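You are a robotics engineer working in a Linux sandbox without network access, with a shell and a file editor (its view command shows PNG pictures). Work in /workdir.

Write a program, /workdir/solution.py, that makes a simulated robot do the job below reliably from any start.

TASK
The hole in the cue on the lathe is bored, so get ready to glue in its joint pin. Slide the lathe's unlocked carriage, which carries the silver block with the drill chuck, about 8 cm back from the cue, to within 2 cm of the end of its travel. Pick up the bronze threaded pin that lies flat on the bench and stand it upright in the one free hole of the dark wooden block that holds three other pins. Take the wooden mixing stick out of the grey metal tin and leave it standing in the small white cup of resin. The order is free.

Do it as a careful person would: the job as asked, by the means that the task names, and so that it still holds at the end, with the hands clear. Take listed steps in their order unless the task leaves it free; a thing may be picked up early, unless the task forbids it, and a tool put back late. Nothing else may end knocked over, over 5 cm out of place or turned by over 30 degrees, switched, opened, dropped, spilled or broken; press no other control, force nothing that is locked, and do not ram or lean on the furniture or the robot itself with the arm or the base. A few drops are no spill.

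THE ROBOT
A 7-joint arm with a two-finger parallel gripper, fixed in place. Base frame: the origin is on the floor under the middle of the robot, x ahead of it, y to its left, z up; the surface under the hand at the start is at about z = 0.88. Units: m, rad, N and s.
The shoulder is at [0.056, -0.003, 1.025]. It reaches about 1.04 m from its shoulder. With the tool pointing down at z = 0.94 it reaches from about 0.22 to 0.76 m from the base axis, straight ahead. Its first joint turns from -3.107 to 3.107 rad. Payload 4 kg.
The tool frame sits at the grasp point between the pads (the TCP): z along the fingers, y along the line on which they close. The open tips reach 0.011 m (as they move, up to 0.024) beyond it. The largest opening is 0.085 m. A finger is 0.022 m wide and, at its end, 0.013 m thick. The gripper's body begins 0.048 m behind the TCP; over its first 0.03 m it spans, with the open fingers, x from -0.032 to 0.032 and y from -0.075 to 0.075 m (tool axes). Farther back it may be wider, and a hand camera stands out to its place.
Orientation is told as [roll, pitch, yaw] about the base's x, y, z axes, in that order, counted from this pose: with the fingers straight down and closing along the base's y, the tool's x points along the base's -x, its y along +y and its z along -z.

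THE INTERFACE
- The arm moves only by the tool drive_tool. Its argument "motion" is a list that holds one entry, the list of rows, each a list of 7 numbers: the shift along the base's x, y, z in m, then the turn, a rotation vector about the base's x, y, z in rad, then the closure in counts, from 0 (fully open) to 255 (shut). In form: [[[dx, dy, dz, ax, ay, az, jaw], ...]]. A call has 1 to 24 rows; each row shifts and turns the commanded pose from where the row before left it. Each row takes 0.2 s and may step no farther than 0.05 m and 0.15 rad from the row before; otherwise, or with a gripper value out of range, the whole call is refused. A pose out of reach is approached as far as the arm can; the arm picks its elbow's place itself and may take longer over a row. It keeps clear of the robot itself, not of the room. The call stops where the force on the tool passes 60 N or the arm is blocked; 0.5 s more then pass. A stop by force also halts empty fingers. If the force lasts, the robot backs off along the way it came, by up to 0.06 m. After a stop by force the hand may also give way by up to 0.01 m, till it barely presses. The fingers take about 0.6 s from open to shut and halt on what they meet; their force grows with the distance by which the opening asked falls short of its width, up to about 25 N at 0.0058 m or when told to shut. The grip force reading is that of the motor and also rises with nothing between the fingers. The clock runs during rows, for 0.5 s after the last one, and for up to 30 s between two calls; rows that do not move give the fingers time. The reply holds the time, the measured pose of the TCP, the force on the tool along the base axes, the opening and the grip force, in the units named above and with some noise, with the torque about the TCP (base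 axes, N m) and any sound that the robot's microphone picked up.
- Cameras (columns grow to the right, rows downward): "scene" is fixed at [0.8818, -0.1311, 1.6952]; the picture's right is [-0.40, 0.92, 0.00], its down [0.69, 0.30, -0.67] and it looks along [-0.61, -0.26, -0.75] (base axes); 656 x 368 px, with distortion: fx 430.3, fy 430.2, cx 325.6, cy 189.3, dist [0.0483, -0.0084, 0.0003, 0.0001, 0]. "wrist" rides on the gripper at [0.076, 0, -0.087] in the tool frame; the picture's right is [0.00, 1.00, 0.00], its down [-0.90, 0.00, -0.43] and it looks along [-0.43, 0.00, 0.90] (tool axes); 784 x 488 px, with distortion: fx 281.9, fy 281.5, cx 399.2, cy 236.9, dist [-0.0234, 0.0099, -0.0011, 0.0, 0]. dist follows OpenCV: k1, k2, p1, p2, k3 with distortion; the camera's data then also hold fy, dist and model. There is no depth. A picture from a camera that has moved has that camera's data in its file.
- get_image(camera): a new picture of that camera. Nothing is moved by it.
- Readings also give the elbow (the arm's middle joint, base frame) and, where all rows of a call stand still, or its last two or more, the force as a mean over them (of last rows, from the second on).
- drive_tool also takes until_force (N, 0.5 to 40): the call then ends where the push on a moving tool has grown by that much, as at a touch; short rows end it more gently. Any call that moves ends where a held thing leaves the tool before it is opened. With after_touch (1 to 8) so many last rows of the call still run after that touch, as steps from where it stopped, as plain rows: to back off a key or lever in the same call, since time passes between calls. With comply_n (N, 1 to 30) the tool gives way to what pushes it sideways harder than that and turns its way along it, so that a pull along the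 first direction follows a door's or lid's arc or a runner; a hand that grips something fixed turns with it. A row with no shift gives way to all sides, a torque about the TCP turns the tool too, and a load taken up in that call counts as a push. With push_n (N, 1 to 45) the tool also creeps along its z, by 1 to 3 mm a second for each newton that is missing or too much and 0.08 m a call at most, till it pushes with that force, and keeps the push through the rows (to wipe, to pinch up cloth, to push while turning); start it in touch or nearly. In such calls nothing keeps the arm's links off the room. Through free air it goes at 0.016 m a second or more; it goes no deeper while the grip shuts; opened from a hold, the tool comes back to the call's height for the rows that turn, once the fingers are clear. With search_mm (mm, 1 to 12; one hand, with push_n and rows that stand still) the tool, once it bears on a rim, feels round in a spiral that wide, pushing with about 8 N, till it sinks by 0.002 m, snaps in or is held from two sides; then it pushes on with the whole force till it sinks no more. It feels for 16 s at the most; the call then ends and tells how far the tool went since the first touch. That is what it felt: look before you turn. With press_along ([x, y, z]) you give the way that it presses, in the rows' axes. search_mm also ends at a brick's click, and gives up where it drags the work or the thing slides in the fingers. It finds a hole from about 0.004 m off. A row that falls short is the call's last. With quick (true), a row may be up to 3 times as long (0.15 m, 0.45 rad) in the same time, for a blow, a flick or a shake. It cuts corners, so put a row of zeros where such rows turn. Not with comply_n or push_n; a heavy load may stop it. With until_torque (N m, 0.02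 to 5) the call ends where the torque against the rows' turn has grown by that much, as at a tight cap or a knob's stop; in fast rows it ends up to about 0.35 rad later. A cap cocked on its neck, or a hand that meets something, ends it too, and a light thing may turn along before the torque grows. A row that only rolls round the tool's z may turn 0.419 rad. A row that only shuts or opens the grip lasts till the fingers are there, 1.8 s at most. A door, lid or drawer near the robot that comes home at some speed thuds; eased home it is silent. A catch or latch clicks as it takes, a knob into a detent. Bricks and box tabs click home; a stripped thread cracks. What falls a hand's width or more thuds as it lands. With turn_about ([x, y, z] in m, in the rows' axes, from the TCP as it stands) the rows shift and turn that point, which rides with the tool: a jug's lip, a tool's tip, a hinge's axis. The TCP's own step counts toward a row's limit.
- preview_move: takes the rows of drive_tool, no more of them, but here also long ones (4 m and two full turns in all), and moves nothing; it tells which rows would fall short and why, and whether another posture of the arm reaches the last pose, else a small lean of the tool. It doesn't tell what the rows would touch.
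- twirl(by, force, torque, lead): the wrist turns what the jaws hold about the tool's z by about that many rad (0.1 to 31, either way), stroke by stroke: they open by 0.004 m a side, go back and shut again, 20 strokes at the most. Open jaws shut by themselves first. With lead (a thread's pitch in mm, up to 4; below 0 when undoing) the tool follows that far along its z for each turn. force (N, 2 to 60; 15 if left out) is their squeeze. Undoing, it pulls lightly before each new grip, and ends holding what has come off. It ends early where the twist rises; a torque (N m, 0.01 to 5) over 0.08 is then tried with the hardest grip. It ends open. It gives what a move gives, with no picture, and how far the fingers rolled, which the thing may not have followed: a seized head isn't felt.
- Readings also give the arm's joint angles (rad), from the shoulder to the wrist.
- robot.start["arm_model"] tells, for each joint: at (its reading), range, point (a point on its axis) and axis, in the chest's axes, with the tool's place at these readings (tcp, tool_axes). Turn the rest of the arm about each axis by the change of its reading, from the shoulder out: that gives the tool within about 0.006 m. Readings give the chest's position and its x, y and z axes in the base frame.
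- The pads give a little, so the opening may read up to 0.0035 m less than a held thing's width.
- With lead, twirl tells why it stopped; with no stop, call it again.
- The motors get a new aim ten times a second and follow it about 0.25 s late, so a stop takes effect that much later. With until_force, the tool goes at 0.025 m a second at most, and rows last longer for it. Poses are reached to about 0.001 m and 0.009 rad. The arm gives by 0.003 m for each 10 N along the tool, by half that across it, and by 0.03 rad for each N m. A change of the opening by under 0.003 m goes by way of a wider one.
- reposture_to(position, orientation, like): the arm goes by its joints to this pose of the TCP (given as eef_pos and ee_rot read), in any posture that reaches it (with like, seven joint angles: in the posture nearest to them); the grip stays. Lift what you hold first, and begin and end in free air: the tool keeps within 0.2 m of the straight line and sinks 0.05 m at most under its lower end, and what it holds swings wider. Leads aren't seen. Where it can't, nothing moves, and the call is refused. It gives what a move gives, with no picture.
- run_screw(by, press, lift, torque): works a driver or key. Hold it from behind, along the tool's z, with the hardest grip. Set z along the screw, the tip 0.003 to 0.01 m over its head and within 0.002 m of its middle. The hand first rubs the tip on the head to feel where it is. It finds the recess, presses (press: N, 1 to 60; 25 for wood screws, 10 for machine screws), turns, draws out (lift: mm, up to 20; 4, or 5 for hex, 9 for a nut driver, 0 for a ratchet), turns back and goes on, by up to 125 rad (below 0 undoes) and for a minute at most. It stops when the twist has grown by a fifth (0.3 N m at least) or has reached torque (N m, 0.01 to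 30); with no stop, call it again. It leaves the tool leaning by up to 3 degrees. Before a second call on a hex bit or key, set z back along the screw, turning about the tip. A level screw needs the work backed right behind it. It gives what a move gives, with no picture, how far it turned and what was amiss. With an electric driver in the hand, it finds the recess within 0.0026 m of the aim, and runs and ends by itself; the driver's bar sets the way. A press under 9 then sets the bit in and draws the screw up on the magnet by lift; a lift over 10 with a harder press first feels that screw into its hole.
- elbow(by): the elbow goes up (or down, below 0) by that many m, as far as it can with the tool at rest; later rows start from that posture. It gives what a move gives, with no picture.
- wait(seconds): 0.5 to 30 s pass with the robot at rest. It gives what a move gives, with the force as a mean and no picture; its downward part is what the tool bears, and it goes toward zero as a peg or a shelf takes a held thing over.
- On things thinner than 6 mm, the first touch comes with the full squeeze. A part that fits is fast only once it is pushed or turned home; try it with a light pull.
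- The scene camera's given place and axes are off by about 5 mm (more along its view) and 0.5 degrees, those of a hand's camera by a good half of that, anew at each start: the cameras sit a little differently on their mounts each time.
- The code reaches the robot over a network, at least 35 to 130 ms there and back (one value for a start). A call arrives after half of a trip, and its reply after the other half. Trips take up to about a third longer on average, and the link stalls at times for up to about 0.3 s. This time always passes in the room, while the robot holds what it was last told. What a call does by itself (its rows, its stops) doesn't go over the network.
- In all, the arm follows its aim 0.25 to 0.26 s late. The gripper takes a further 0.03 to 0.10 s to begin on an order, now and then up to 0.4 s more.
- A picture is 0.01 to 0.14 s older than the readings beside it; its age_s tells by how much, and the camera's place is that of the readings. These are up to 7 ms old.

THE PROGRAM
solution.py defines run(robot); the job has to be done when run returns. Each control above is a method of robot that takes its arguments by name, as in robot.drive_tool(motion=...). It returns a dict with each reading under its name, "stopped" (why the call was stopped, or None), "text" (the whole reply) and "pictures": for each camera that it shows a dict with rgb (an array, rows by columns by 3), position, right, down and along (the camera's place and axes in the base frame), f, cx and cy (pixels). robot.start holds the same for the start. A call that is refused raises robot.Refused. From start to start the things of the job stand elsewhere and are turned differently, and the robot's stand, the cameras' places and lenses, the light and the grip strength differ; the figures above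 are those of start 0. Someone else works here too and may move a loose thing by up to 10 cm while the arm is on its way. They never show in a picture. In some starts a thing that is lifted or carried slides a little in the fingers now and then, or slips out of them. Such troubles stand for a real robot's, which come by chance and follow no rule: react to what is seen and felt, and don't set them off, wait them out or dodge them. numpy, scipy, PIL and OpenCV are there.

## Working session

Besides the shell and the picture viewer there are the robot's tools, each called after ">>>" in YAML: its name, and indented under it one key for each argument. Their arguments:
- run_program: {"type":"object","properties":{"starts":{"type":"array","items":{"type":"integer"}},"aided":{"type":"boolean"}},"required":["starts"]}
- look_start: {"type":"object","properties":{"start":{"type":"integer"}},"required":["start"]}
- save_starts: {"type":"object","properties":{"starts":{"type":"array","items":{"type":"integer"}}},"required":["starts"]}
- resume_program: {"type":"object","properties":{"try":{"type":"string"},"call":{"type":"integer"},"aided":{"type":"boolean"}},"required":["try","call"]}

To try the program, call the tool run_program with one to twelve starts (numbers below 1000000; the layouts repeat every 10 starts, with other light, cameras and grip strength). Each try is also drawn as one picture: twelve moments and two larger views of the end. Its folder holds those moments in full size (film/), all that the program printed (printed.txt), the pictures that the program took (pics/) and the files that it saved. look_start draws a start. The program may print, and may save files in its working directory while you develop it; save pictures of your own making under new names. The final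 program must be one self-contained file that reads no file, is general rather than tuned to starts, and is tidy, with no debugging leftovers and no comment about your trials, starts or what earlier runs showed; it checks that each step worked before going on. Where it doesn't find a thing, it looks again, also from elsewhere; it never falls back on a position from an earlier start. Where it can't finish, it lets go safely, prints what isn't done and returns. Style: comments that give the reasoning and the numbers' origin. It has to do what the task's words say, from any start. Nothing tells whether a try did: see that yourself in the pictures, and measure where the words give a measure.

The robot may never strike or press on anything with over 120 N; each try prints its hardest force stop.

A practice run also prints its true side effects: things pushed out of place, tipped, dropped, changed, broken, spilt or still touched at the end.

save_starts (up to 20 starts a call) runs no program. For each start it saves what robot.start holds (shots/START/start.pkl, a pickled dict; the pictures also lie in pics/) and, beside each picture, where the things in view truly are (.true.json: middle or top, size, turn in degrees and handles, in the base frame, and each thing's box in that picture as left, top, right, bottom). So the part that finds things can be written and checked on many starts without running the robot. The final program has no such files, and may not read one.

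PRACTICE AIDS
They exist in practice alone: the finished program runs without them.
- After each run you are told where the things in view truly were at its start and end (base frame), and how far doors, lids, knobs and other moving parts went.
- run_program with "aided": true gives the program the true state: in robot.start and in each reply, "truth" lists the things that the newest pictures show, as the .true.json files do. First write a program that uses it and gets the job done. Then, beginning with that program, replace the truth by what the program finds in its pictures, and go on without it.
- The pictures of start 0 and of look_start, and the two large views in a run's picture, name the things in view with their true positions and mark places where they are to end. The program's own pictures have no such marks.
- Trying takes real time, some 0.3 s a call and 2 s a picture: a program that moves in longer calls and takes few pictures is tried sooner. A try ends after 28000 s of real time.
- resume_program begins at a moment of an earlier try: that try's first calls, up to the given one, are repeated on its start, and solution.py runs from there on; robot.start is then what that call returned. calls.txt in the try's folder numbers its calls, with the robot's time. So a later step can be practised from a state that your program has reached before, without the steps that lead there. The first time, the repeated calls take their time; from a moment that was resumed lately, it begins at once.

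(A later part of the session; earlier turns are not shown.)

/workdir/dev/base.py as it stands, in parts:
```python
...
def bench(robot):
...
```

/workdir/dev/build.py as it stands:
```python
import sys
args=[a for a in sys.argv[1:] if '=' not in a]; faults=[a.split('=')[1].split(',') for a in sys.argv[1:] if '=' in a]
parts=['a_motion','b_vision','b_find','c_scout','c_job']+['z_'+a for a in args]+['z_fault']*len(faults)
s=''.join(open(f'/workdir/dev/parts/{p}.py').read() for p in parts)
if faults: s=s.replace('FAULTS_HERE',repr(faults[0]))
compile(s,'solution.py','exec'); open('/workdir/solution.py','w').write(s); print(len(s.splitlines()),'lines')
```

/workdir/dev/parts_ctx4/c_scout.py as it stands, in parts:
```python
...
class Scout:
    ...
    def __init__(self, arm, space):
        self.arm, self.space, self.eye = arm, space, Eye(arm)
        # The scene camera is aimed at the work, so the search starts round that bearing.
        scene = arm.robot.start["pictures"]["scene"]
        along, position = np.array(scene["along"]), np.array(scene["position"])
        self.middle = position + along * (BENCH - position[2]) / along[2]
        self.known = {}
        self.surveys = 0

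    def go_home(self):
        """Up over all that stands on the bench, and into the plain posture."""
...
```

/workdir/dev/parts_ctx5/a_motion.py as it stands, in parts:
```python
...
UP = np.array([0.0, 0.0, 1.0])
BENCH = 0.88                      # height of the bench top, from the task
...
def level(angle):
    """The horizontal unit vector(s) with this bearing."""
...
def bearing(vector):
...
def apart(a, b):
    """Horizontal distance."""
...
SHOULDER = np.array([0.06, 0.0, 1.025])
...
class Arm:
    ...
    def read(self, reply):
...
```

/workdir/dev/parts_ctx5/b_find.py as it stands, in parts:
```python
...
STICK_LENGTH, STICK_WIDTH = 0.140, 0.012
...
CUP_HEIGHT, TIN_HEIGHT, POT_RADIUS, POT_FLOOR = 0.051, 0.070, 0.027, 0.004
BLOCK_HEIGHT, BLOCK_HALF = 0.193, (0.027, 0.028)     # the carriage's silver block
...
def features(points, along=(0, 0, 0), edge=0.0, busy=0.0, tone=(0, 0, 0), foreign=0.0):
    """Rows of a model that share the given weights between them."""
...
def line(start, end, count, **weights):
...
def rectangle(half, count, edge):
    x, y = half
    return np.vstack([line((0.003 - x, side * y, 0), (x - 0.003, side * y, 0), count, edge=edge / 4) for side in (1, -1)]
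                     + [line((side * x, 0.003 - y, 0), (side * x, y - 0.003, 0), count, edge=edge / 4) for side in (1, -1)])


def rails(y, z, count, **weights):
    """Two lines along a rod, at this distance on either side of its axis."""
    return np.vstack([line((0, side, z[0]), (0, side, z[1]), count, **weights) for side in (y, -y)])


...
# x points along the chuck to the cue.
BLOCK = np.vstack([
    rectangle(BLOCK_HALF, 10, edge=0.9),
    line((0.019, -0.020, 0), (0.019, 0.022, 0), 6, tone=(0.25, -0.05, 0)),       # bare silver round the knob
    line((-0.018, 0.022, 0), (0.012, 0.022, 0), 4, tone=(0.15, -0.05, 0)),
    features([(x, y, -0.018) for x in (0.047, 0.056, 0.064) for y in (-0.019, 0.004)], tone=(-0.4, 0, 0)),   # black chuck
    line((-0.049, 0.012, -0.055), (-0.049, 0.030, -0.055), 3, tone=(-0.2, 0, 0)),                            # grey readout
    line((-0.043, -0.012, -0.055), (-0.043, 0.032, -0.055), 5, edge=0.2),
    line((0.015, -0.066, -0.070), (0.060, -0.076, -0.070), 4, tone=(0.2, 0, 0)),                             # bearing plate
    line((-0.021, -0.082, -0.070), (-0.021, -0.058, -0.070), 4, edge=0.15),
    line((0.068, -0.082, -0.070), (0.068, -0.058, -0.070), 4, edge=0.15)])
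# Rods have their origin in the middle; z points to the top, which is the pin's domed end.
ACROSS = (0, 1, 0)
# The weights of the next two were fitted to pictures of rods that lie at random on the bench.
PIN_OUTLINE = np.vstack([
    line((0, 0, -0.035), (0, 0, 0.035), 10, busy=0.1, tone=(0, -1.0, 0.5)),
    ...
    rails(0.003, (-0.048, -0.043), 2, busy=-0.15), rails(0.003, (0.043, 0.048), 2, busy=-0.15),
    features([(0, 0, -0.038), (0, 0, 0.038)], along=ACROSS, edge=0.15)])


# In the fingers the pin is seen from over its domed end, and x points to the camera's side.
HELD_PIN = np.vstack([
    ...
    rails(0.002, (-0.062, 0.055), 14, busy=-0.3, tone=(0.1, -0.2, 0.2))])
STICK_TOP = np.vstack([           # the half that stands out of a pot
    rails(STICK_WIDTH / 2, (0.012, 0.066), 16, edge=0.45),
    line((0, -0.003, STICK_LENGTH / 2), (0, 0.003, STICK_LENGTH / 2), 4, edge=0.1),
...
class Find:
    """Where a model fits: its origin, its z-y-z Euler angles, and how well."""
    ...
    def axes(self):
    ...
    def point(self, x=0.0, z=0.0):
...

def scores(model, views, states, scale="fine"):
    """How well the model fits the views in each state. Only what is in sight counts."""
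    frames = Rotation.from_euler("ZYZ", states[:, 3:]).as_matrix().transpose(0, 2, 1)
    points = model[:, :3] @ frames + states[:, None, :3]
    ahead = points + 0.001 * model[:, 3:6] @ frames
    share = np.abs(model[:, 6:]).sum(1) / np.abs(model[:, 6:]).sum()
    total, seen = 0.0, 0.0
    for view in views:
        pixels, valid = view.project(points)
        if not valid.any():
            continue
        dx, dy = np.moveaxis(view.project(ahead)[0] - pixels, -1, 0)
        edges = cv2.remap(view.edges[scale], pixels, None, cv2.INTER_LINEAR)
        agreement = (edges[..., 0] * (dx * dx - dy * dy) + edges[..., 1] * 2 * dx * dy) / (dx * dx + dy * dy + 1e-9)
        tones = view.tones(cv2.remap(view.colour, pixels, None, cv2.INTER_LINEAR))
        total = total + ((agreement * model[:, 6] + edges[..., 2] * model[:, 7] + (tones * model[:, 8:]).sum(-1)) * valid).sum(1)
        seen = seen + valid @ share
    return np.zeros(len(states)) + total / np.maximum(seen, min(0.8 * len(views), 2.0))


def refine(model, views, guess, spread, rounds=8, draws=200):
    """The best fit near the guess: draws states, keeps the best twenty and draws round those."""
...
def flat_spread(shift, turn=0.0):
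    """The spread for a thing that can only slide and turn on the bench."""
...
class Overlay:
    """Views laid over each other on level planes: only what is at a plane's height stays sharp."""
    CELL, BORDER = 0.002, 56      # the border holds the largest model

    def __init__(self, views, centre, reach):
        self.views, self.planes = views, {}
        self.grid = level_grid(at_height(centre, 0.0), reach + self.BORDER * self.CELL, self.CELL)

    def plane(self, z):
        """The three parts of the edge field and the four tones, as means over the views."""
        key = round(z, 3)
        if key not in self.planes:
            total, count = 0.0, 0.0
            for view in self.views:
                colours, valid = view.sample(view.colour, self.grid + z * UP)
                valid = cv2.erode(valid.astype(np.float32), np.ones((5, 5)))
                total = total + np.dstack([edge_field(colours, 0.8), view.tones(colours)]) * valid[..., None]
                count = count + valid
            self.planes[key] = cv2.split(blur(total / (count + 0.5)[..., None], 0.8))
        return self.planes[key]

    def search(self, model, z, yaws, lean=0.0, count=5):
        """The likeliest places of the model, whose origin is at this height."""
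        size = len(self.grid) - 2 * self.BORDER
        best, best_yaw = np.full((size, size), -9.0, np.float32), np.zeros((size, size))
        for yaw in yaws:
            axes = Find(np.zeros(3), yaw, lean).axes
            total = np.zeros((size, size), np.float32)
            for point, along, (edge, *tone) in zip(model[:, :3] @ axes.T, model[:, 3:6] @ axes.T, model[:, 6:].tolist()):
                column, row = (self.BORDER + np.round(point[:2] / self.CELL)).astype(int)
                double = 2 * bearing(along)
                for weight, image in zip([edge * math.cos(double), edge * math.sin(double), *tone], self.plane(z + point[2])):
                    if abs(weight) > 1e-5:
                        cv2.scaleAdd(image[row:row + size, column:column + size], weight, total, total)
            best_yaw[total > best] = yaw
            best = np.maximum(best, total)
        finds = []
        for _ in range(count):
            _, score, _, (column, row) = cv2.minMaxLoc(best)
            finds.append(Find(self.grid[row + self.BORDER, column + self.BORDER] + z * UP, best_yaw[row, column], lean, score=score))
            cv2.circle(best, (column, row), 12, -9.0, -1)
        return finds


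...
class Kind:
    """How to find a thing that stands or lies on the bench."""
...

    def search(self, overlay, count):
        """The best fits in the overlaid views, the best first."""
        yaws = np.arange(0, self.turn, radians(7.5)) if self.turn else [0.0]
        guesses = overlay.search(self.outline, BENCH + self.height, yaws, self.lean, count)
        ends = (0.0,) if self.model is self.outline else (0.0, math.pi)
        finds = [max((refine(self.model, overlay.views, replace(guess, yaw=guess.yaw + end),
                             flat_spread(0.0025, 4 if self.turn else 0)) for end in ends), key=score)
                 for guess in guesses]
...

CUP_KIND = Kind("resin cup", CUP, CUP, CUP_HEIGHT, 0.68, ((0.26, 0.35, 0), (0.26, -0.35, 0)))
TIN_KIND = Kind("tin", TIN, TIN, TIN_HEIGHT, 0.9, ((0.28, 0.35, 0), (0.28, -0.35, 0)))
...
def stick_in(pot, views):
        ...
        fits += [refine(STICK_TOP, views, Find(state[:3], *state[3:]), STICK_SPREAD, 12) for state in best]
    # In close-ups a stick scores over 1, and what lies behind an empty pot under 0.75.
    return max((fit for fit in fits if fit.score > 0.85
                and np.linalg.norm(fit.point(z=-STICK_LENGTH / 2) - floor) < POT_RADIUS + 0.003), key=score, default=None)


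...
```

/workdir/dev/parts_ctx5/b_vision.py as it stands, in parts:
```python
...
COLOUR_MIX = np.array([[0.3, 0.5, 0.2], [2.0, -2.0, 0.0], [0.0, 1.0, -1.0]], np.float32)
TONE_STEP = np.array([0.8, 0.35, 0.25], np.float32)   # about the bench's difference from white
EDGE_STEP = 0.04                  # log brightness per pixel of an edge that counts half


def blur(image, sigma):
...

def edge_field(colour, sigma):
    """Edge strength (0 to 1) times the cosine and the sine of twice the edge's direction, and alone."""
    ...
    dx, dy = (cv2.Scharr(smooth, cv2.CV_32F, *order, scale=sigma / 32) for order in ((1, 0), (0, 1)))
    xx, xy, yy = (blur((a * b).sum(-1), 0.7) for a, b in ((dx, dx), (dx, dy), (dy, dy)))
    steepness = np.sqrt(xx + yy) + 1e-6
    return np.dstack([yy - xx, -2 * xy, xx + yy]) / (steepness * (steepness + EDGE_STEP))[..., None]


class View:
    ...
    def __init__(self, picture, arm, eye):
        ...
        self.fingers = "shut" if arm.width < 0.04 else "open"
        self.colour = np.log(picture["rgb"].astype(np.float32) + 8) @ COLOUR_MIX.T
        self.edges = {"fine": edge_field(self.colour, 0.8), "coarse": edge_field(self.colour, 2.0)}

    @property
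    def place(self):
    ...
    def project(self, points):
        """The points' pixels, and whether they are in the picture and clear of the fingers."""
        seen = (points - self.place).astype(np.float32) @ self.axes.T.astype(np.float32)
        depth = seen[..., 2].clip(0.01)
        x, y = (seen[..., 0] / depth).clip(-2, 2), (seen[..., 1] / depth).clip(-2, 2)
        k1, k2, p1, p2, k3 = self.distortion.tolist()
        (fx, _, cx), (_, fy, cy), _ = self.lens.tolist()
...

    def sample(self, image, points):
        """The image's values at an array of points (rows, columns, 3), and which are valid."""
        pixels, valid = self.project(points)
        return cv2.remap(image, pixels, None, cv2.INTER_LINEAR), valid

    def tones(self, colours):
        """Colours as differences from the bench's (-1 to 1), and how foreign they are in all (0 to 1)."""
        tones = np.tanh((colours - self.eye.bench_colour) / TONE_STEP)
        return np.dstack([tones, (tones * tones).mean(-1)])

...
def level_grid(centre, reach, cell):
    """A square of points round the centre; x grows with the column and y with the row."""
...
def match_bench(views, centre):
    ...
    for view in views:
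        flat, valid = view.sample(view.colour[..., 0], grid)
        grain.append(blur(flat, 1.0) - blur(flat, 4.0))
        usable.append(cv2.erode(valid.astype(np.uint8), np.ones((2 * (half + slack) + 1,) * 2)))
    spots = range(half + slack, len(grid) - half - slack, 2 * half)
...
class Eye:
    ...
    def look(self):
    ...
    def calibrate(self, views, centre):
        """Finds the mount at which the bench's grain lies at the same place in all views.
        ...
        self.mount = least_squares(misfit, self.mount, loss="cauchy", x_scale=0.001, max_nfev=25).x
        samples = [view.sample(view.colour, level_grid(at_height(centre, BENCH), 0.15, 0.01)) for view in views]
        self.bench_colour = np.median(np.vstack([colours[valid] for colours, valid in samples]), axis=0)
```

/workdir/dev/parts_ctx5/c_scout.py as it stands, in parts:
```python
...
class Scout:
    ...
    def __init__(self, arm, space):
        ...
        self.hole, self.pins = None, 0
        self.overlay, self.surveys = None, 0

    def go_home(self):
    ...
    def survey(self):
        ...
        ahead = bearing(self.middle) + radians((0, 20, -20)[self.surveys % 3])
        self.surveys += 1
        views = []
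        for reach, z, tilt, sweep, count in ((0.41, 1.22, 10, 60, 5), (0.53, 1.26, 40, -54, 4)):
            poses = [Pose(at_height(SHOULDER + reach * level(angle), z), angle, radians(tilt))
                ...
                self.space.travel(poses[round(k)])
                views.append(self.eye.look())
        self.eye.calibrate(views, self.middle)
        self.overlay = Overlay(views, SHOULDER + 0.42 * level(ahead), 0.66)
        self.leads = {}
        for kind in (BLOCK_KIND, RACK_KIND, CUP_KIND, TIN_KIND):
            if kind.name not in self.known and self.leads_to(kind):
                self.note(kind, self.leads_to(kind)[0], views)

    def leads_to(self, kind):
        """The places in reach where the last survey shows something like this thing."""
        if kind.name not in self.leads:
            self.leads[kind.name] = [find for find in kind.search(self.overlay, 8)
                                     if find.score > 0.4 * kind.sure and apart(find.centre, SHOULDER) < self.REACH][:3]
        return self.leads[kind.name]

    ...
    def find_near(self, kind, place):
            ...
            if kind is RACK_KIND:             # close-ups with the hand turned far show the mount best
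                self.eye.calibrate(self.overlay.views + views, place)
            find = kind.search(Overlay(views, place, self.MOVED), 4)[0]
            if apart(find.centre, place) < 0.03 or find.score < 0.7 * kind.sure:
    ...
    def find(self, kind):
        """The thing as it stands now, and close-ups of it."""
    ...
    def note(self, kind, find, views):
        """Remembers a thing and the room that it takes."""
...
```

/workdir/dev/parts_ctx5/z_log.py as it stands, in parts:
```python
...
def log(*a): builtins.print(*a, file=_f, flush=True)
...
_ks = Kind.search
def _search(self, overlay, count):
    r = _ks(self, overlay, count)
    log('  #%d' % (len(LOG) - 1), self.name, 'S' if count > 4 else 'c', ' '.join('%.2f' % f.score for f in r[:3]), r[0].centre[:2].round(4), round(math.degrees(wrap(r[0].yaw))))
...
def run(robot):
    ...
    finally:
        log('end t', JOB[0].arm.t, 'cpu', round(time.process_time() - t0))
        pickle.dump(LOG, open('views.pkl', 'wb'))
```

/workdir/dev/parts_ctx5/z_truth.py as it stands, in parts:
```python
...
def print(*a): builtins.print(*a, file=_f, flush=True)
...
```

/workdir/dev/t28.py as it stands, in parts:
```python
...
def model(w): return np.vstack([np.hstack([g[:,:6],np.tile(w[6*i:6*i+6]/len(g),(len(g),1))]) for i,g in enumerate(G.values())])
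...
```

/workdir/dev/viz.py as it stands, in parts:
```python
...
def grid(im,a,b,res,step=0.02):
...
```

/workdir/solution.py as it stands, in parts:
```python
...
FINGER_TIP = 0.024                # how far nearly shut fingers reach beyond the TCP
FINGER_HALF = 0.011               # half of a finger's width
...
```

```bash
cd /workdir && python - <<'EOF'
p='dev/parts/b_vision.py'; s=open(p).read()
s=s.replace('''EDGE_STEP = 0.04                  # log brightness per pixel of an edge that counts half
''','''EDGE_STEP = 0.04                  # log brightness per pixel of an edge that counts half
FIXED_POINT = 4096                # a view's values stay under 8, so 16 bits hold them in half the memory
''')
s=s.replace('''def edge_field(colour, sigma):''','''def packed(image):
    return np.round(image * FIXED_POINT).astype(np.int16)


def look_up(image, pixels):
    return cv2.remap(image, pixels, None, cv2.INTER_LINEAR) * np.float32(1 / FIXED_POINT)


def edge_field(colour, sigma):''')
s=s.replace('''        self.colour = np.log(picture["rgb"].astype(np.float32) + 8) @ COLOUR_MIX.T
        self.edges = {"fine": edge_field(self.colour, 0.8), "coarse": edge_field(self.colour, 2.0)}
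''','''        colour = np.log(picture["rgb"].astype(np.float32) + 8) @ COLOUR_MIX.T
        self.colour = packed(colour)
        self.edges = {"fine": packed(edge_field(colour, 0.8)), "coarse": packed(edge_field(colour, 2.0))}
''')
s=s.replace('''    def sample(self, image, points):
        """The image's values at an array of points (rows, columns, 3), and which are valid."""
        pixels, valid = self.project(points)
        return cv2.remap(image, pixels, None, cv2.INTER_LINEAR), valid
''','''    def sample(self, points):
        """The colours at an array of points (rows, columns, 3), and which are valid."""
        pixels, valid = self.project(points)
        return look_up(self.colour, pixels), valid
''')
s=s.replace('''        flat, valid = view.sample(view.colour[..., 0], grid)
        grain.append(blur(flat, 1.0) - blur(flat, 4.0))
''','''        colours, valid = view.sample(grid)
        grain.append(blur(colours[..., 0], 1.0) - blur(colours[..., 0], 4.0))
''')
s=s.replace("view.sample(view.colour, level_grid(","view.sample(level_grid(")
open(p,'w').write(s)

p='dev/parts/b_find.py'; s=open(p).read()
s=s.replace("edges = cv2.remap(view.edges[scale], pixels, None, cv2.INTER_LINEAR)","edges = look_up(view.edges[scale], pixels)")
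s=s.replace("view.tones(cv2.remap(view.colour, pixels, None, cv2.INTER_LINEAR))","view.tones(look_up(view.colour, pixels))")
s=s.replace('''    CELL, BORDER = 0.002, 56      # the border holds the largest model
''','''    CELL, BORDER = 0.002, 56      # the border holds the largest model
    TILE = 0.45                   # wider areas are searched in tiles, to save memory
''')
s=s.replace('''            total, count = 0.0, 0.0
            for view in self.views:
                colours, valid = view.sample(view.colour, self.grid + z * UP)
                valid = cv2.erode(valid.astype(np.float32), np.ones((5, 5)))
                total = total + np.dstack([edge_field(colours, 0.8), view.tones(colours)]) * valid[..., None]
                count = count + valid
            self.planes[key] = cv2.split(blur(total / (count + 0.5)[..., None], 0.8))
''','''            total, count = (np.zeros((*self.grid.shape[:2], depth), np.float32) for depth in (7, 1))
            for view in self.views:
                colours, valid = view.sample(self.grid + z * UP)
                if valid.any():
                    valid = cv2.erode(valid.astype(np.float32), np.ones((5, 5)))[..., None]
                    total += np.dstack([edge_field(colours, 0.8), view.tones(colours)]) * valid
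                    count += valid
            self.planes[key] = cv2.split(blur(total / (count + 0.5), 0.8))
''')
old=s[s.index("    def search(self, overlay, count):"):s.index("CUP_KIND = Kind(")]
new='''    def search(self, views, centre, reach, count):
        """The best fits in the square that reaches so far round the centre, the best first."""
        yaws = np.arange(0, self.turn, radians(7.5)) if self.turn else [0.0]
        tiles, guesses = math.ceil(2 * reach / Overlay.TILE), []
        for x, y in itertools.product(np.linspace(-reach, reach, 2 * tiles + 1)[1::2], repeat=2):
            tile = Overlay(views, centre + [x, y, 0], reach / tiles)
            guesses += tile.search(self.outline, BENCH + self.height, yaws, self.lean, count)
        ends = (0.0,) if self.model is self.outline else (0.0, math.pi)
        spread = flat_spread(0.0025, 4 if self.turn else 0)
        return distinct(max((refine(self.model, views, replace(guess, yaw=guess.yaw + end), spread) for end in ends),
                            key=score) for guess in distinct(guesses)[:count])


'''
s=s.replace(old,new)
s=s.replace('''def scores(model, views, states, scale="fine"):''','''def distinct(finds):
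    """The finds, the best first, without those that lie on a better one."""
    finds = sorted(finds, key=score, reverse=True)
    return [find for k, find in enumerate(finds) if all(apart(find.centre, other.centre) > 0.02 for other in finds[:k])]


def scores(model, views, states, scale="fine"):''')
s=s.replace("def search(self, model, z, yaws, lean=0.0, count=5):","def search(self, model, z, yaws, lean, count):")
open(p,'w').write(s)

p='dev/parts/c_scout.py'; s=open(p).read()
s=s.replace("        self.overlay, self.surveys = None, 0\n","        self.overviews, self.surveys = [], 0      # the last survey's views, and how many surveys there were\n")
s=s.replace('''        self.surveys += 1
        views = []
''','''        self.surveys += 1
        self.overviews, self.leads = [], {}
''')
s=s.replace('''                views.append(self.eye.look())
        self.eye.calibrate(views, self.middle)
        self.overlay = Overlay(views, SHOULDER + 0.42 * level(ahead), 0.66)
        self.leads = {}
''','''                self.overviews.append(self.eye.look())
        self.eye.calibrate(self.overviews, self.middle)
''')
s=s.replace("self.note(kind, self.leads_to(kind)[0], views)","self.note(kind, self.leads_to(kind)[0], self.overviews)")
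s=s.replace('''            self.leads[kind.name] = [find for find in kind.search(self.overlay, 8)
                                     if find.score > 0.4 * kind.sure and apart(find.centre, SHOULDER) < self.REACH][:3]
''','''            finds = kind.search(self.overviews, SHOULDER + 0.42 * level(bearing(self.middle)), 0.66, 8)
            self.leads[kind.name] = [find for find in finds
                                     if find.score > 0.4 * kind.sure and apart(find.centre, SHOULDER) < self.REACH][:3]
''')
s=s.replace("self.eye.calibrate(self.overlay.views + views, place)","self.eye.calibrate(self.overviews + views, place)")
s=s.replace("kind.search(Overlay(views, place, self.MOVED), 4)[0]","kind.search(views, place, self.MOVED, 4)[0]")
open(p,'w').write(s)

p='dev/parts/z_log.py'; s=open(p).read()
s=s.replace("def _search(self, overlay, count):\n    r = _ks(self, overlay, count)","def _search(self, views, centre, reach, count):\n    r = _ks(self, views, centre, reach, count)")
s=s.replace("round(time.process_time() - t0))","round(time.process_time() - t0), 'MB', __import__('resource').getrusage(0).ru_maxrss // 1024)")
open(p,'w').write(s)
s=open('dev/t32.py').read()
s=s.replace("o=Overlay(V,SHOULDER+0.42*level(bearing(mid)),0.66)\n","").replace("k.search(o,8)","k.search(V,SHOULDER+0.42*level(bearing(mid)),0.66,8)").replace("print('    planes',len(getattr(o,'planes',[])),[round(x.score,2)","print('    ',[round(float(x.score),2)")
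open('dev/t32.py','w').write(s)
EOF
python dev/t32.py
```

```text
import         rss   90 peak   90 MB  cpu 1.1
pickle         rss  101 peak  127 MB  cpu 1.1
views          rss  184 peak  203 MB  cpu 2.7
calibrate      rss  198 peak  203 MB  cpu 4.5
carriage       rss  191 peak  205 MB  cpu 20.8
     [1.26, 0.96, 0.82] [0.759 0.154 1.073]
pin block      rss  200 peak  205 MB  cpu 32.5
     [0.78, 0.4, 0.4] [ 0.395 -0.183  0.908]
resin cup      rss  200 peak  205 MB  cpu 37.7
     [0.96, 0.57, 0.53] [ 0.355 -0.335  0.931]
tin            rss  200 peak  205 MB  cpu 42.9
     [0.96, 0.54, 0.52] [ 0.63  -0.234  0.95 ]
stick_in       rss  191 peak  221 MB  cpu 47.9
Find(centre=array([ 0.644, -0.249,  0.953]), yaw=np.float64(-0.8276201407048267), lean=np.float64(0.2101503863319699), twist=np.float64(0.05342599788387984), score=np.float64(1.179050033779182))
bronze pin     rss  202 peak  221 MB  cpu 59.9
     [0.67, 0.35, 0.1] [ 0.267 -0.281  0.885]
fallen stick   rss  202 peak  221 MB  cpu 67.5
     [0.73, 0.67, 0.66] [ 0.177 -0.685  0.882]
```

```bash
cd /workdir && python - <<'EOF'
p='dev/parts/c_scout.py'; s=open(p).read()
s=s.replace("        self.overviews, self.surveys = [], 0      # the last survey's views, and how many surveys there were\n","        self.surveys = 0\n        self.overviews, self.surveyed = [], None      # the last survey's views and its middle\n")
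s=s.replace("        self.overviews, self.leads = [], {}\n","        self.overviews, self.surveyed, self.leads = [], SHOULDER + 0.42 * level(ahead), {}\n")
s=s.replace("kind.search(self.overviews, SHOULDER + 0.42 * level(bearing(self.middle)), 0.66, 8)","kind.search(self.overviews, self.surveyed, 0.66, 8)")
open(p,'w').write(s)
EOF
sed 's/^rss(.import.)/cv2.setNumThreads(1); rss("import")/' dev/t32.py > dev/t33.py; python -m cProfile -s tottime dev/t33.py 2>&1 | head -50 | cut -c1-150
```

```text
import         rss   93 peak   93 MB  cpu 1.6
pickle         rss  104 peak  130 MB  cpu 1.6
views          rss  187 peak  206 MB  cpu 3.4
calibrate      rss  200 peak  206 MB  cpu 5.2
carriage       rss  194 peak  210 MB  cpu 24.3
     [1.26, 0.96, 0.82] [0.759 0.154 1.073]
pin block      rss  203 peak  210 MB  cpu 36.7
     [0.78, 0.4, 0.4] [ 0.395 -0.183  0.908]
resin cup      rss  203 peak  210 MB  cpu 42.2
     [0.96, 0.57, 0.53] [ 0.355 -0.335  0.931]
tin            rss  203 peak  210 MB  cpu 47.4
     [0.96, 0.54, 0.52] [ 0.63  -0.234  0.95 ]
stick_in       rss  194 peak  224 MB  cpu 52.1
Find(centre=array([ 0.644, -0.249,  0.953]), yaw=np.float64(-0.8276201407048267), lean=np.float64(0.2101503863319699), twist=np.float64(0.053425997883
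bronze pin     rss  205 peak  224 MB  cpu 64.4
     [0.67, 0.35, 0.1] [ 0.267 -0.281  0.885]
fallen stick   rss  205 peak  224 MB  cpu 72.1
     [0.73, 0.67, 0.66] [ 0.177 -0.685  0.882]
         2902105 function calls (2883894 primitive calls) in 73.820 seconds

   Ordered by: internal time

   ncalls  tottime  percall  cumtime  percall filename:lineno(function)
     8929   13.357    0.001   17.945    0.002 lib:361(project)
    18715   11.284    0.001   11.284    0.001 {method 'reduce' of 'numpy.ufunc' objects}
   170424    5.390    0.000    5.390    0.000 {scaleAdd}
     5942    4.802    0.001    4.802    0.001 {remap}
    76176    4.174    0.000   35.840    0.000 lib:675(plane)
     4649    4.012    0.001    4.120    0.001 _shape_base_impl.py:676(dstack)
     3227    3.620    0.001    9.067    0.003 lib:388(tones)
      610    3.618    0.006   21.681    0.036 lib:628(scores)
       54    3.504    0.065   46.502    0.861 lib:689(search)
     2860    2.530    0.001    2.530    0.001 {GaussianBlur}
      688    1.818    0.003   13.635    0.020 lib:326(edge_field)
    35716    1.691    0.000    1.691    0.000 _methods.py:98(_clip)
     2752    1.179    0.000    9.123    0.003 lib:330(<genexpr>)
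   100943    1.179    0.000    1.179    0.000 {method 'astype' of 'numpy.ndarray' objects}
    76322    1.172    0.000    1.172    0.000 {built-in method builtins.round}
     1376    1.055    0.001    1.055    0.001 {Scharr}
    13465    1.020    0.000    1.020    0.000 lib:351(axes)
     8985    0.755    0.000    0.787    0.000 shape_base.py:380(stack)
     5942    0.721    0.000    5.522    0.001 lib:322(look_up)
     1097    0.620    0.001    0.620    0.001 {matchTemplate}
     3772    0.436    0.000    3.727    0.001 _methods.py:117(_mean)
    76203    0.367    0.000    0.367    0.000 {method 'round' of 'numpy.ndarray' objects}
    18001    0.261    0.000    0.261    0.000 lib:347(place)
      679    0.230    0.000    0.230    0.000 {erode}
       90    0.200    0.002    0.200    0.002 {split}
    76203    0.193    0.000    0.787    0.000 fromnumeric.py:3618(round)
   533443    0.176    0.000    0.176    0.000 {built-in method builtins.abs}
```

```bash
cd /workdir && python - <<'EOF'
p='dev/parts/b_vision.py'; s=open(p).read()
s=s.replace('''def edge_field(colour, sigma):''','''def channel_sum(image):
    return image[..., 0] + image[..., 1] + image[..., 2]


def edge_field(colour, sigma):''')
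s=s.replace("blur((a * b).sum(-1), 0.7)","blur(channel_sum(a * b), 0.7)")
s=s.replace("    return np.dstack([yy - xx, -2 * xy, xx + yy]) / (steepness * (steepness + EDGE_STEP))[..., None]\n",
"    scale = steepness * (steepness + EDGE_STEP)\n    return cv2.merge([part / scale for part in (yy - xx, -2 * xy, xx + yy)])\n")
s=s.replace("return np.dstack([tones, (tones * tones).mean(-1)])","return cv2.merge([tones, channel_sum(tones * tones) / 3])")
s=s.replace('''        seen = (points - self.place).astype(np.float32) @ self.axes.T.astype(np.float32)
        depth = seen[..., 2].clip(0.01)
        x, y = (seen[..., 0] / depth).clip(-2, 2), (seen[..., 1] / depth).clip(-2, 2)
''','''        right, down, along = ((points @ axis - self.place @ axis).astype(np.float32) for axis in self.axes)
        depth = along.clip(0.01)
        x, y = (right / depth).clip(-2, 2), (down / depth).clip(-2, 2)
''')
open(p,'w').write(s)
p='dev/parts/b_find.py'; s=open(p).read()
old=s[s.index("        total = total + ((agreement"):s.index("        seen = seen + valid @ share")]
new='''        fit = agreement * model[:, 6] + edges[..., 2] * model[:, 7] + np.einsum("sfk,fk->sf", tones, model[:, 8:])
        total = total + (fit * valid).sum(1)
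'''
s=s.replace(old,new)
s=s.replace("total += np.dstack([edge_field(colours, 0.8), view.tones(colours)]) * valid","total += cv2.merge([edge_field(colours, 0.8), view.tones(colours)]) * valid")
open(p,'w').write(s)
EOF
python -m cProfile -s tottime dev/t32.py 2>&1 | head -34 | cut -c1-150
```

```text
import         rss   93 peak   93 MB  cpu 1.4
pickle         rss  104 peak  130 MB  cpu 1.4
views          rss  187 peak  207 MB  cpu 2.4
calibrate      rss  200 peak  207 MB  cpu 3.8
carriage       rss  204 peak  207 MB  cpu 17.2
     [1.26, 0.96, 0.82] [0.759 0.154 1.073]
pin block      rss  203 peak  207 MB  cpu 25.0
     [0.78, 0.4, 0.4] [ 0.395 -0.183  0.908]
resin cup      rss  203 peak  207 MB  cpu 28.5
     [0.96, 0.57, 0.53] [ 0.355 -0.335  0.931]
tin            rss  203 peak  207 MB  cpu 31.5
     [0.97, 0.54, 0.52] [ 0.63  -0.234  0.95 ]
stick_in       rss  195 peak  220 MB  cpu 34.4
Find(centre=array([ 0.644, -0.249,  0.953]), yaw=np.float64(-0.8160495026271045), lean=np.float64(0.21086326072864342), twist=np.float64(0.04084479241
bronze pin     rss  203 peak  220 MB  cpu 41.7
     [0.67, 0.35, 0.15] [ 0.267 -0.281  0.885]
fallen stick   rss  203 peak  220 MB  cpu 46.6
     [0.73, 0.67, 0.66] [ 0.177 -0.685  0.882]
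         2885771 function calls (2867556 primitive calls) in 45.080 seconds

   Ordered by: internal time

   ncalls  tottime  percall  cumtime  percall filename:lineno(function)
     8936    4.675    0.001   11.279    0.001 lib:366(project)
   170424    4.394    0.000    4.394    0.000 {scaleAdd}
    76176    3.700    0.000   19.476    0.000 lib:681(plane)
    35744    3.523    0.000    4.257    0.000 lib:368(<genexpr>)
     5956    3.122    0.001    3.122    0.001 {remap}
     3234    3.086    0.001    3.884    0.001 lib:393(tones)
       54    2.961    0.055   28.349    0.525 lib:695(search)
      610    2.104    0.003   12.785    0.021 lib:633(scores)
     2860    2.007    0.001    2.007    0.001 {GaussianBlur}
     4592    1.268    0.000    1.268    0.000 {merge}
     5298    1.084    0.000    1.084    0.000 lib:326(channel_sum)
```

```bash
cd /workdir && python dev/build.py && awk 'length>120{print FILENAME":"FNR": "length": "$0}' dev/parts/{a_motion,b_vision,b_find,c_scout,c_job}.py | sed 's|dev/parts/||'; python - <<'EOF'
import ast,re,collections
s=open('/workdir/solution.py').read(); t=ast.parse(s)
names=collections.Counter()
for n in ast.walk(t):
    if isinstance(n,ast.Name) and isinstance(n.ctx,ast.Load): names[n.id]+=1
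    if isinstance(n,ast.Attribute) and isinstance(n.ctx,ast.Load): names[n.attr]+=1
for n in ast.walk(t):
    if isinstance(n,(ast.FunctionDef,ast.ClassDef)) and not names[n.name] and not n.name.startswith('__'): print('unused def',n.name)
    if isinstance(n,ast.Name) and isinstance(n.ctx,ast.Store) and not names[n.id] and n.id!='_': print('unused name',n.id,n.lineno)
    if isinstance(n,ast.Attribute) and isinstance(n.ctx,ast.Store) and not names[n.attr]: print('unused attr',n.attr,n.lineno)
    if isinstance(n,ast.alias) and not names[(n.asname or n.name).split('.')[0]]: print('unused import',n.name)
    if isinstance(n,ast.FunctionDef):
        loc={x.id for x in ast.walk(n) if isinstance(x,ast.Name) and isinstance(x.ctx,ast.Load)}
        for x in ast.walk(n):
            if isinstance(x,ast.Name) and isinstance(x.ctx,ast.Store) and x.id not in loc and x.id!='_': print('unused local',n.name,x.id)
        for a in n.args.args:
            if a.arg not in loc and a.arg!='self': print('unused arg',n.name,a.arg)
EOF
```

```text
1320 lines
b_find.py:43: 121:     return np.vstack([line((0.003 - x, side * y, 0), (x - 0.003, side * y, 0), count, edge=edge / 4) for side in (1, -1)]
b_find.py:44: 124:                      + [line((side * x, 0.003 - y, 0), (side * x, y - 0.003, 0), count, edge=edge / 4) for side in (1, -1)])
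b_find.py:75: 122:     features([(x, y, -0.018) for x in (0.047, 0.056, 0.064) for y in (-0.019, 0.004)], tone=(-0.4, 0, 0)),   # black chuck
b_find.py:76: 123:     line((-0.049, 0.012, -0.055), (-0.049, 0.030, -0.055), 3, tone=(-0.2, 0, 0)),                            # grey readout
b_find.py:78: 124:     line((0.015, -0.066, -0.070), (0.060, -0.076, -0.070), 4, tone=(0.2, 0, 0)),                             # bearing plate
b_find.py:124: 125:     rails(0.002, (0.012, 0.066), 8, busy=-0.15, tone=(0.25, -0.5, 0.45), foreign=-0.4)])   # pale, but as yellow as the bench
b_find.py:229: 121:             for point, along, (edge, *tone) in zip(model[:, :3] @ axes.T, model[:, 3:6] @ axes.T, model[:, 6:].tolist()):
b_find.py:232: 126:                 for weight, image in zip([edge * math.cos(double), edge * math.sin(double), *tone], self.plane(z + point[2])):
b_find.py:240: 133:             finds.append(Find(self.grid[row + self.BORDER, column + self.BORDER] + z * UP, best_yaw[row, column], lean, score=score))
b_find.py:293: 122:                 and np.linalg.norm(fit.point(z=-STICK_LENGTH / 2) - floor) < POT_RADIUS + 0.003), key=score, default=None)
c_scout.py:67: 128:         for slant, dip, swing, extra in itertools.product((0, 15, 30, -15, -30), (0, 10, -15), (0, -30, 30), (0.0, 0.04, 0.08)):
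c_job.py:113: 121:             grip = np.array([FINGER_HALF, 0, FINGER_TIP]) - kind.height * np.array([math.sin(slant), 0, math.cos(slant)])
c_job.py:320: 122:         if scores(STICK_TOP, [view], now.state[None])[0] < 0.8:      # it scores about 1 or more, its background under 0.7
unused def run
```

```bash
cd /workdir && python - <<'EOF'
def sub(p,pairs):
    p='dev/parts/'+p; s=open(p).read()
    for a,b in pairs:
        assert s.count(a)==1,(p,a)
        s=s.replace(a,b)
    open(p,'w').write(s)
s=open('dev/parts/b_find.py').read()
rect=s[s.index("    x, y = half\n"):s.index("\n\ndef rails(")]
block=s[s.index("BLOCK = np.vstack(["):s.index("# Rods have their origin")]
loop=s[s.index("            for point, along, (edge, *tone) in zip("):s.index("            best_yaw[total > best] = yaw")]
sub('b_find.py',[
(rect,'''    x, y = half
    sides = [((0.003 - x, side * y, 0), (x - 0.003, side * y, 0)) for side in (1, -1)]
    ends = [((side * x, 0.003 - y, 0), (side * x, y - 0.003, 0)) for side in (1, -1)]
    return np.vstack([line(start, end, count, edge=edge / 4) for start, end in sides + ends])
'''),
(block,'''BLOCK = np.vstack([
    rectangle(BLOCK_HALF, 10, edge=0.9),
    line((0.019, -0.020, 0), (0.019, 0.022, 0), 6, tone=(0.25, -0.05, 0)),               # bare silver round the knob
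    line((-0.018, 0.022, 0), (0.012, 0.022, 0), 4, tone=(0.15, -0.05, 0)),
    features([(x, y, -0.018) for x in (0.047, 0.056, 0.064) for y in (-0.019, 0.004)],
             tone=(-0.4, 0, 0)),                                                         # black chuck
    line((-0.049, 0.012, -0.055), (-0.049, 0.030, -0.055), 3, tone=(-0.2, 0, 0)),        # grey readout
    line((-0.043, -0.012, -0.055), (-0.043, 0.032, -0.055), 5, edge=0.2),
    line((0.015, -0.066, -0.070), (0.060, -0.076, -0.070), 4, tone=(0.2, 0, 0)),         # bearing plate
    line((-0.021, -0.082, -0.070), (-0.021, -0.058, -0.070), 4, edge=0.15),
    line((0.068, -0.082, -0.070), (0.068, -0.058, -0.070), 4, edge=0.15)])

'''),
("STICK_TOP = np.vstack([           # the half that stands out of a pot\n","# The half of the stick that stands out of a pot. It is pale, but as yellow as the bench.\nSTICK_TOP = np.vstack([\n"),
("foreign=-0.4)])   # pale, but as yellow as the bench","foreign=-0.4)])"),
("# The weights of the next two were fitted to pictures of rods that lie at random on the bench.\n","# A rod that lies flat: its own colour, its edges and ends, and bare bench round it. The weights\n# are a statistical fit that tells it from the bench's grain and from the tools that lie about.\n"),
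("along=ACROSS, edge=0.15)])\n\n\n# In the fingers","along=ACROSS, edge=0.15)])\n\n# In the fingers"),
(loop,'''            points, directions = model[:, :3] @ axes.T, model[:, 3:6] @ axes.T
            for point, along, (edge, *tone) in zip(points, directions, model[:, 6:].tolist()):
                column, row = (self.BORDER + np.round(point[:2] / self.CELL)).astype(int)
                double = 2 * bearing(along)
                weights = [edge * math.cos(double), edge * math.sin(double), *tone]
                for weight, image in zip(weights, self.plane(z + point[2])):
                    if abs(weight) > 1e-5:
                        cv2.scaleAdd(image[row:row + size, column:column + size], weight, total, total)
'''),
('''            _, score, _, (column, row) = cv2.minMaxLoc(best)
            finds.append(Find(self.grid[row + self.BORDER, column + self.BORDER] + z * UP, best_yaw[row, column], lean, score=score))
''','''            _, peak, _, (column, row) = cv2.minMaxLoc(best)
            place = self.grid[row + self.BORDER, column + self.BORDER] + z * UP
            finds.append(Find(place, best_yaw[row, column], lean, score=peak))
'''),
('''    # In close-ups a stick scores over 1, and what lies behind an empty pot under 0.75.
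    return max((fit for fit in fits if fit.score > 0.85
                and np.linalg.norm(fit.point(z=-STICK_LENGTH / 2) - floor) < POT_RADIUS + 0.003), key=score, default=None)
''','''    inside = [fit for fit in fits if np.linalg.norm(fit.point(z=-STICK_LENGTH / 2) - floor) < POT_RADIUS + 0.003]
    # In close-ups a stick scores over 1, and what lies behind an empty pot under 0.75.
    return max((fit for fit in inside if fit.score > 0.85), key=score, default=None)
'''),
])
sub('c_scout.py',[
("        for slant, dip, swing, extra in itertools.product((0, 15, 30, -15, -30), (0, 10, -15), (0, -30, 30), (0.0, 0.04, 0.08)):\n",
 "        for slant, dip, swing, extra in itertools.product((0, 15, 30, -15, -30), (0, 10, -15), (0, -30, 30),\n                                                          (0.0, 0.04, 0.08)):\n")])
sub('c_job.py',[
("            grip = np.array([FINGER_HALF, 0, FINGER_TIP]) - kind.height * np.array([math.sin(slant), 0, math.cos(slant)])\n",
 "            corner, downward = np.array([FINGER_HALF, 0, FINGER_TIP]), np.array([math.sin(slant), 0, math.cos(slant)])\n            grip = corner - kind.height * downward\n"),
("< 0.8:      # it scores about 1 or more, its background under 0.7","< 0.8:      # it scores 1 or more, its background under 0.7")])
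EOF
python dev/build.py && awk 'length>120{print FNR": "length}' solution.py; python dev/t32.py | grep -v rss | cut -c1-100; cp solution.py dev/solution_clean_a.py; python dev/build.py log
```

```text
1329 lines
     [1.26, 0.96, 0.82] [0.759 0.154 1.073]
     [0.78, 0.4, 0.4] [ 0.395 -0.183  0.908]
     [0.96, 0.57, 0.53] [ 0.355 -0.335  0.931]
     [0.97, 0.54, 0.52] [ 0.63  -0.234  0.95 ]
Find(centre=array([ 0.644, -0.249,  0.953]), yaw=np.float64(-0.8160495026271045), lean=np.float64(0.
     [0.67, 0.35, 0.15] [ 0.267 -0.281  0.885]
     [0.73, 0.67, 0.66] [ 0.177 -0.685  0.882]
1429 lines
```

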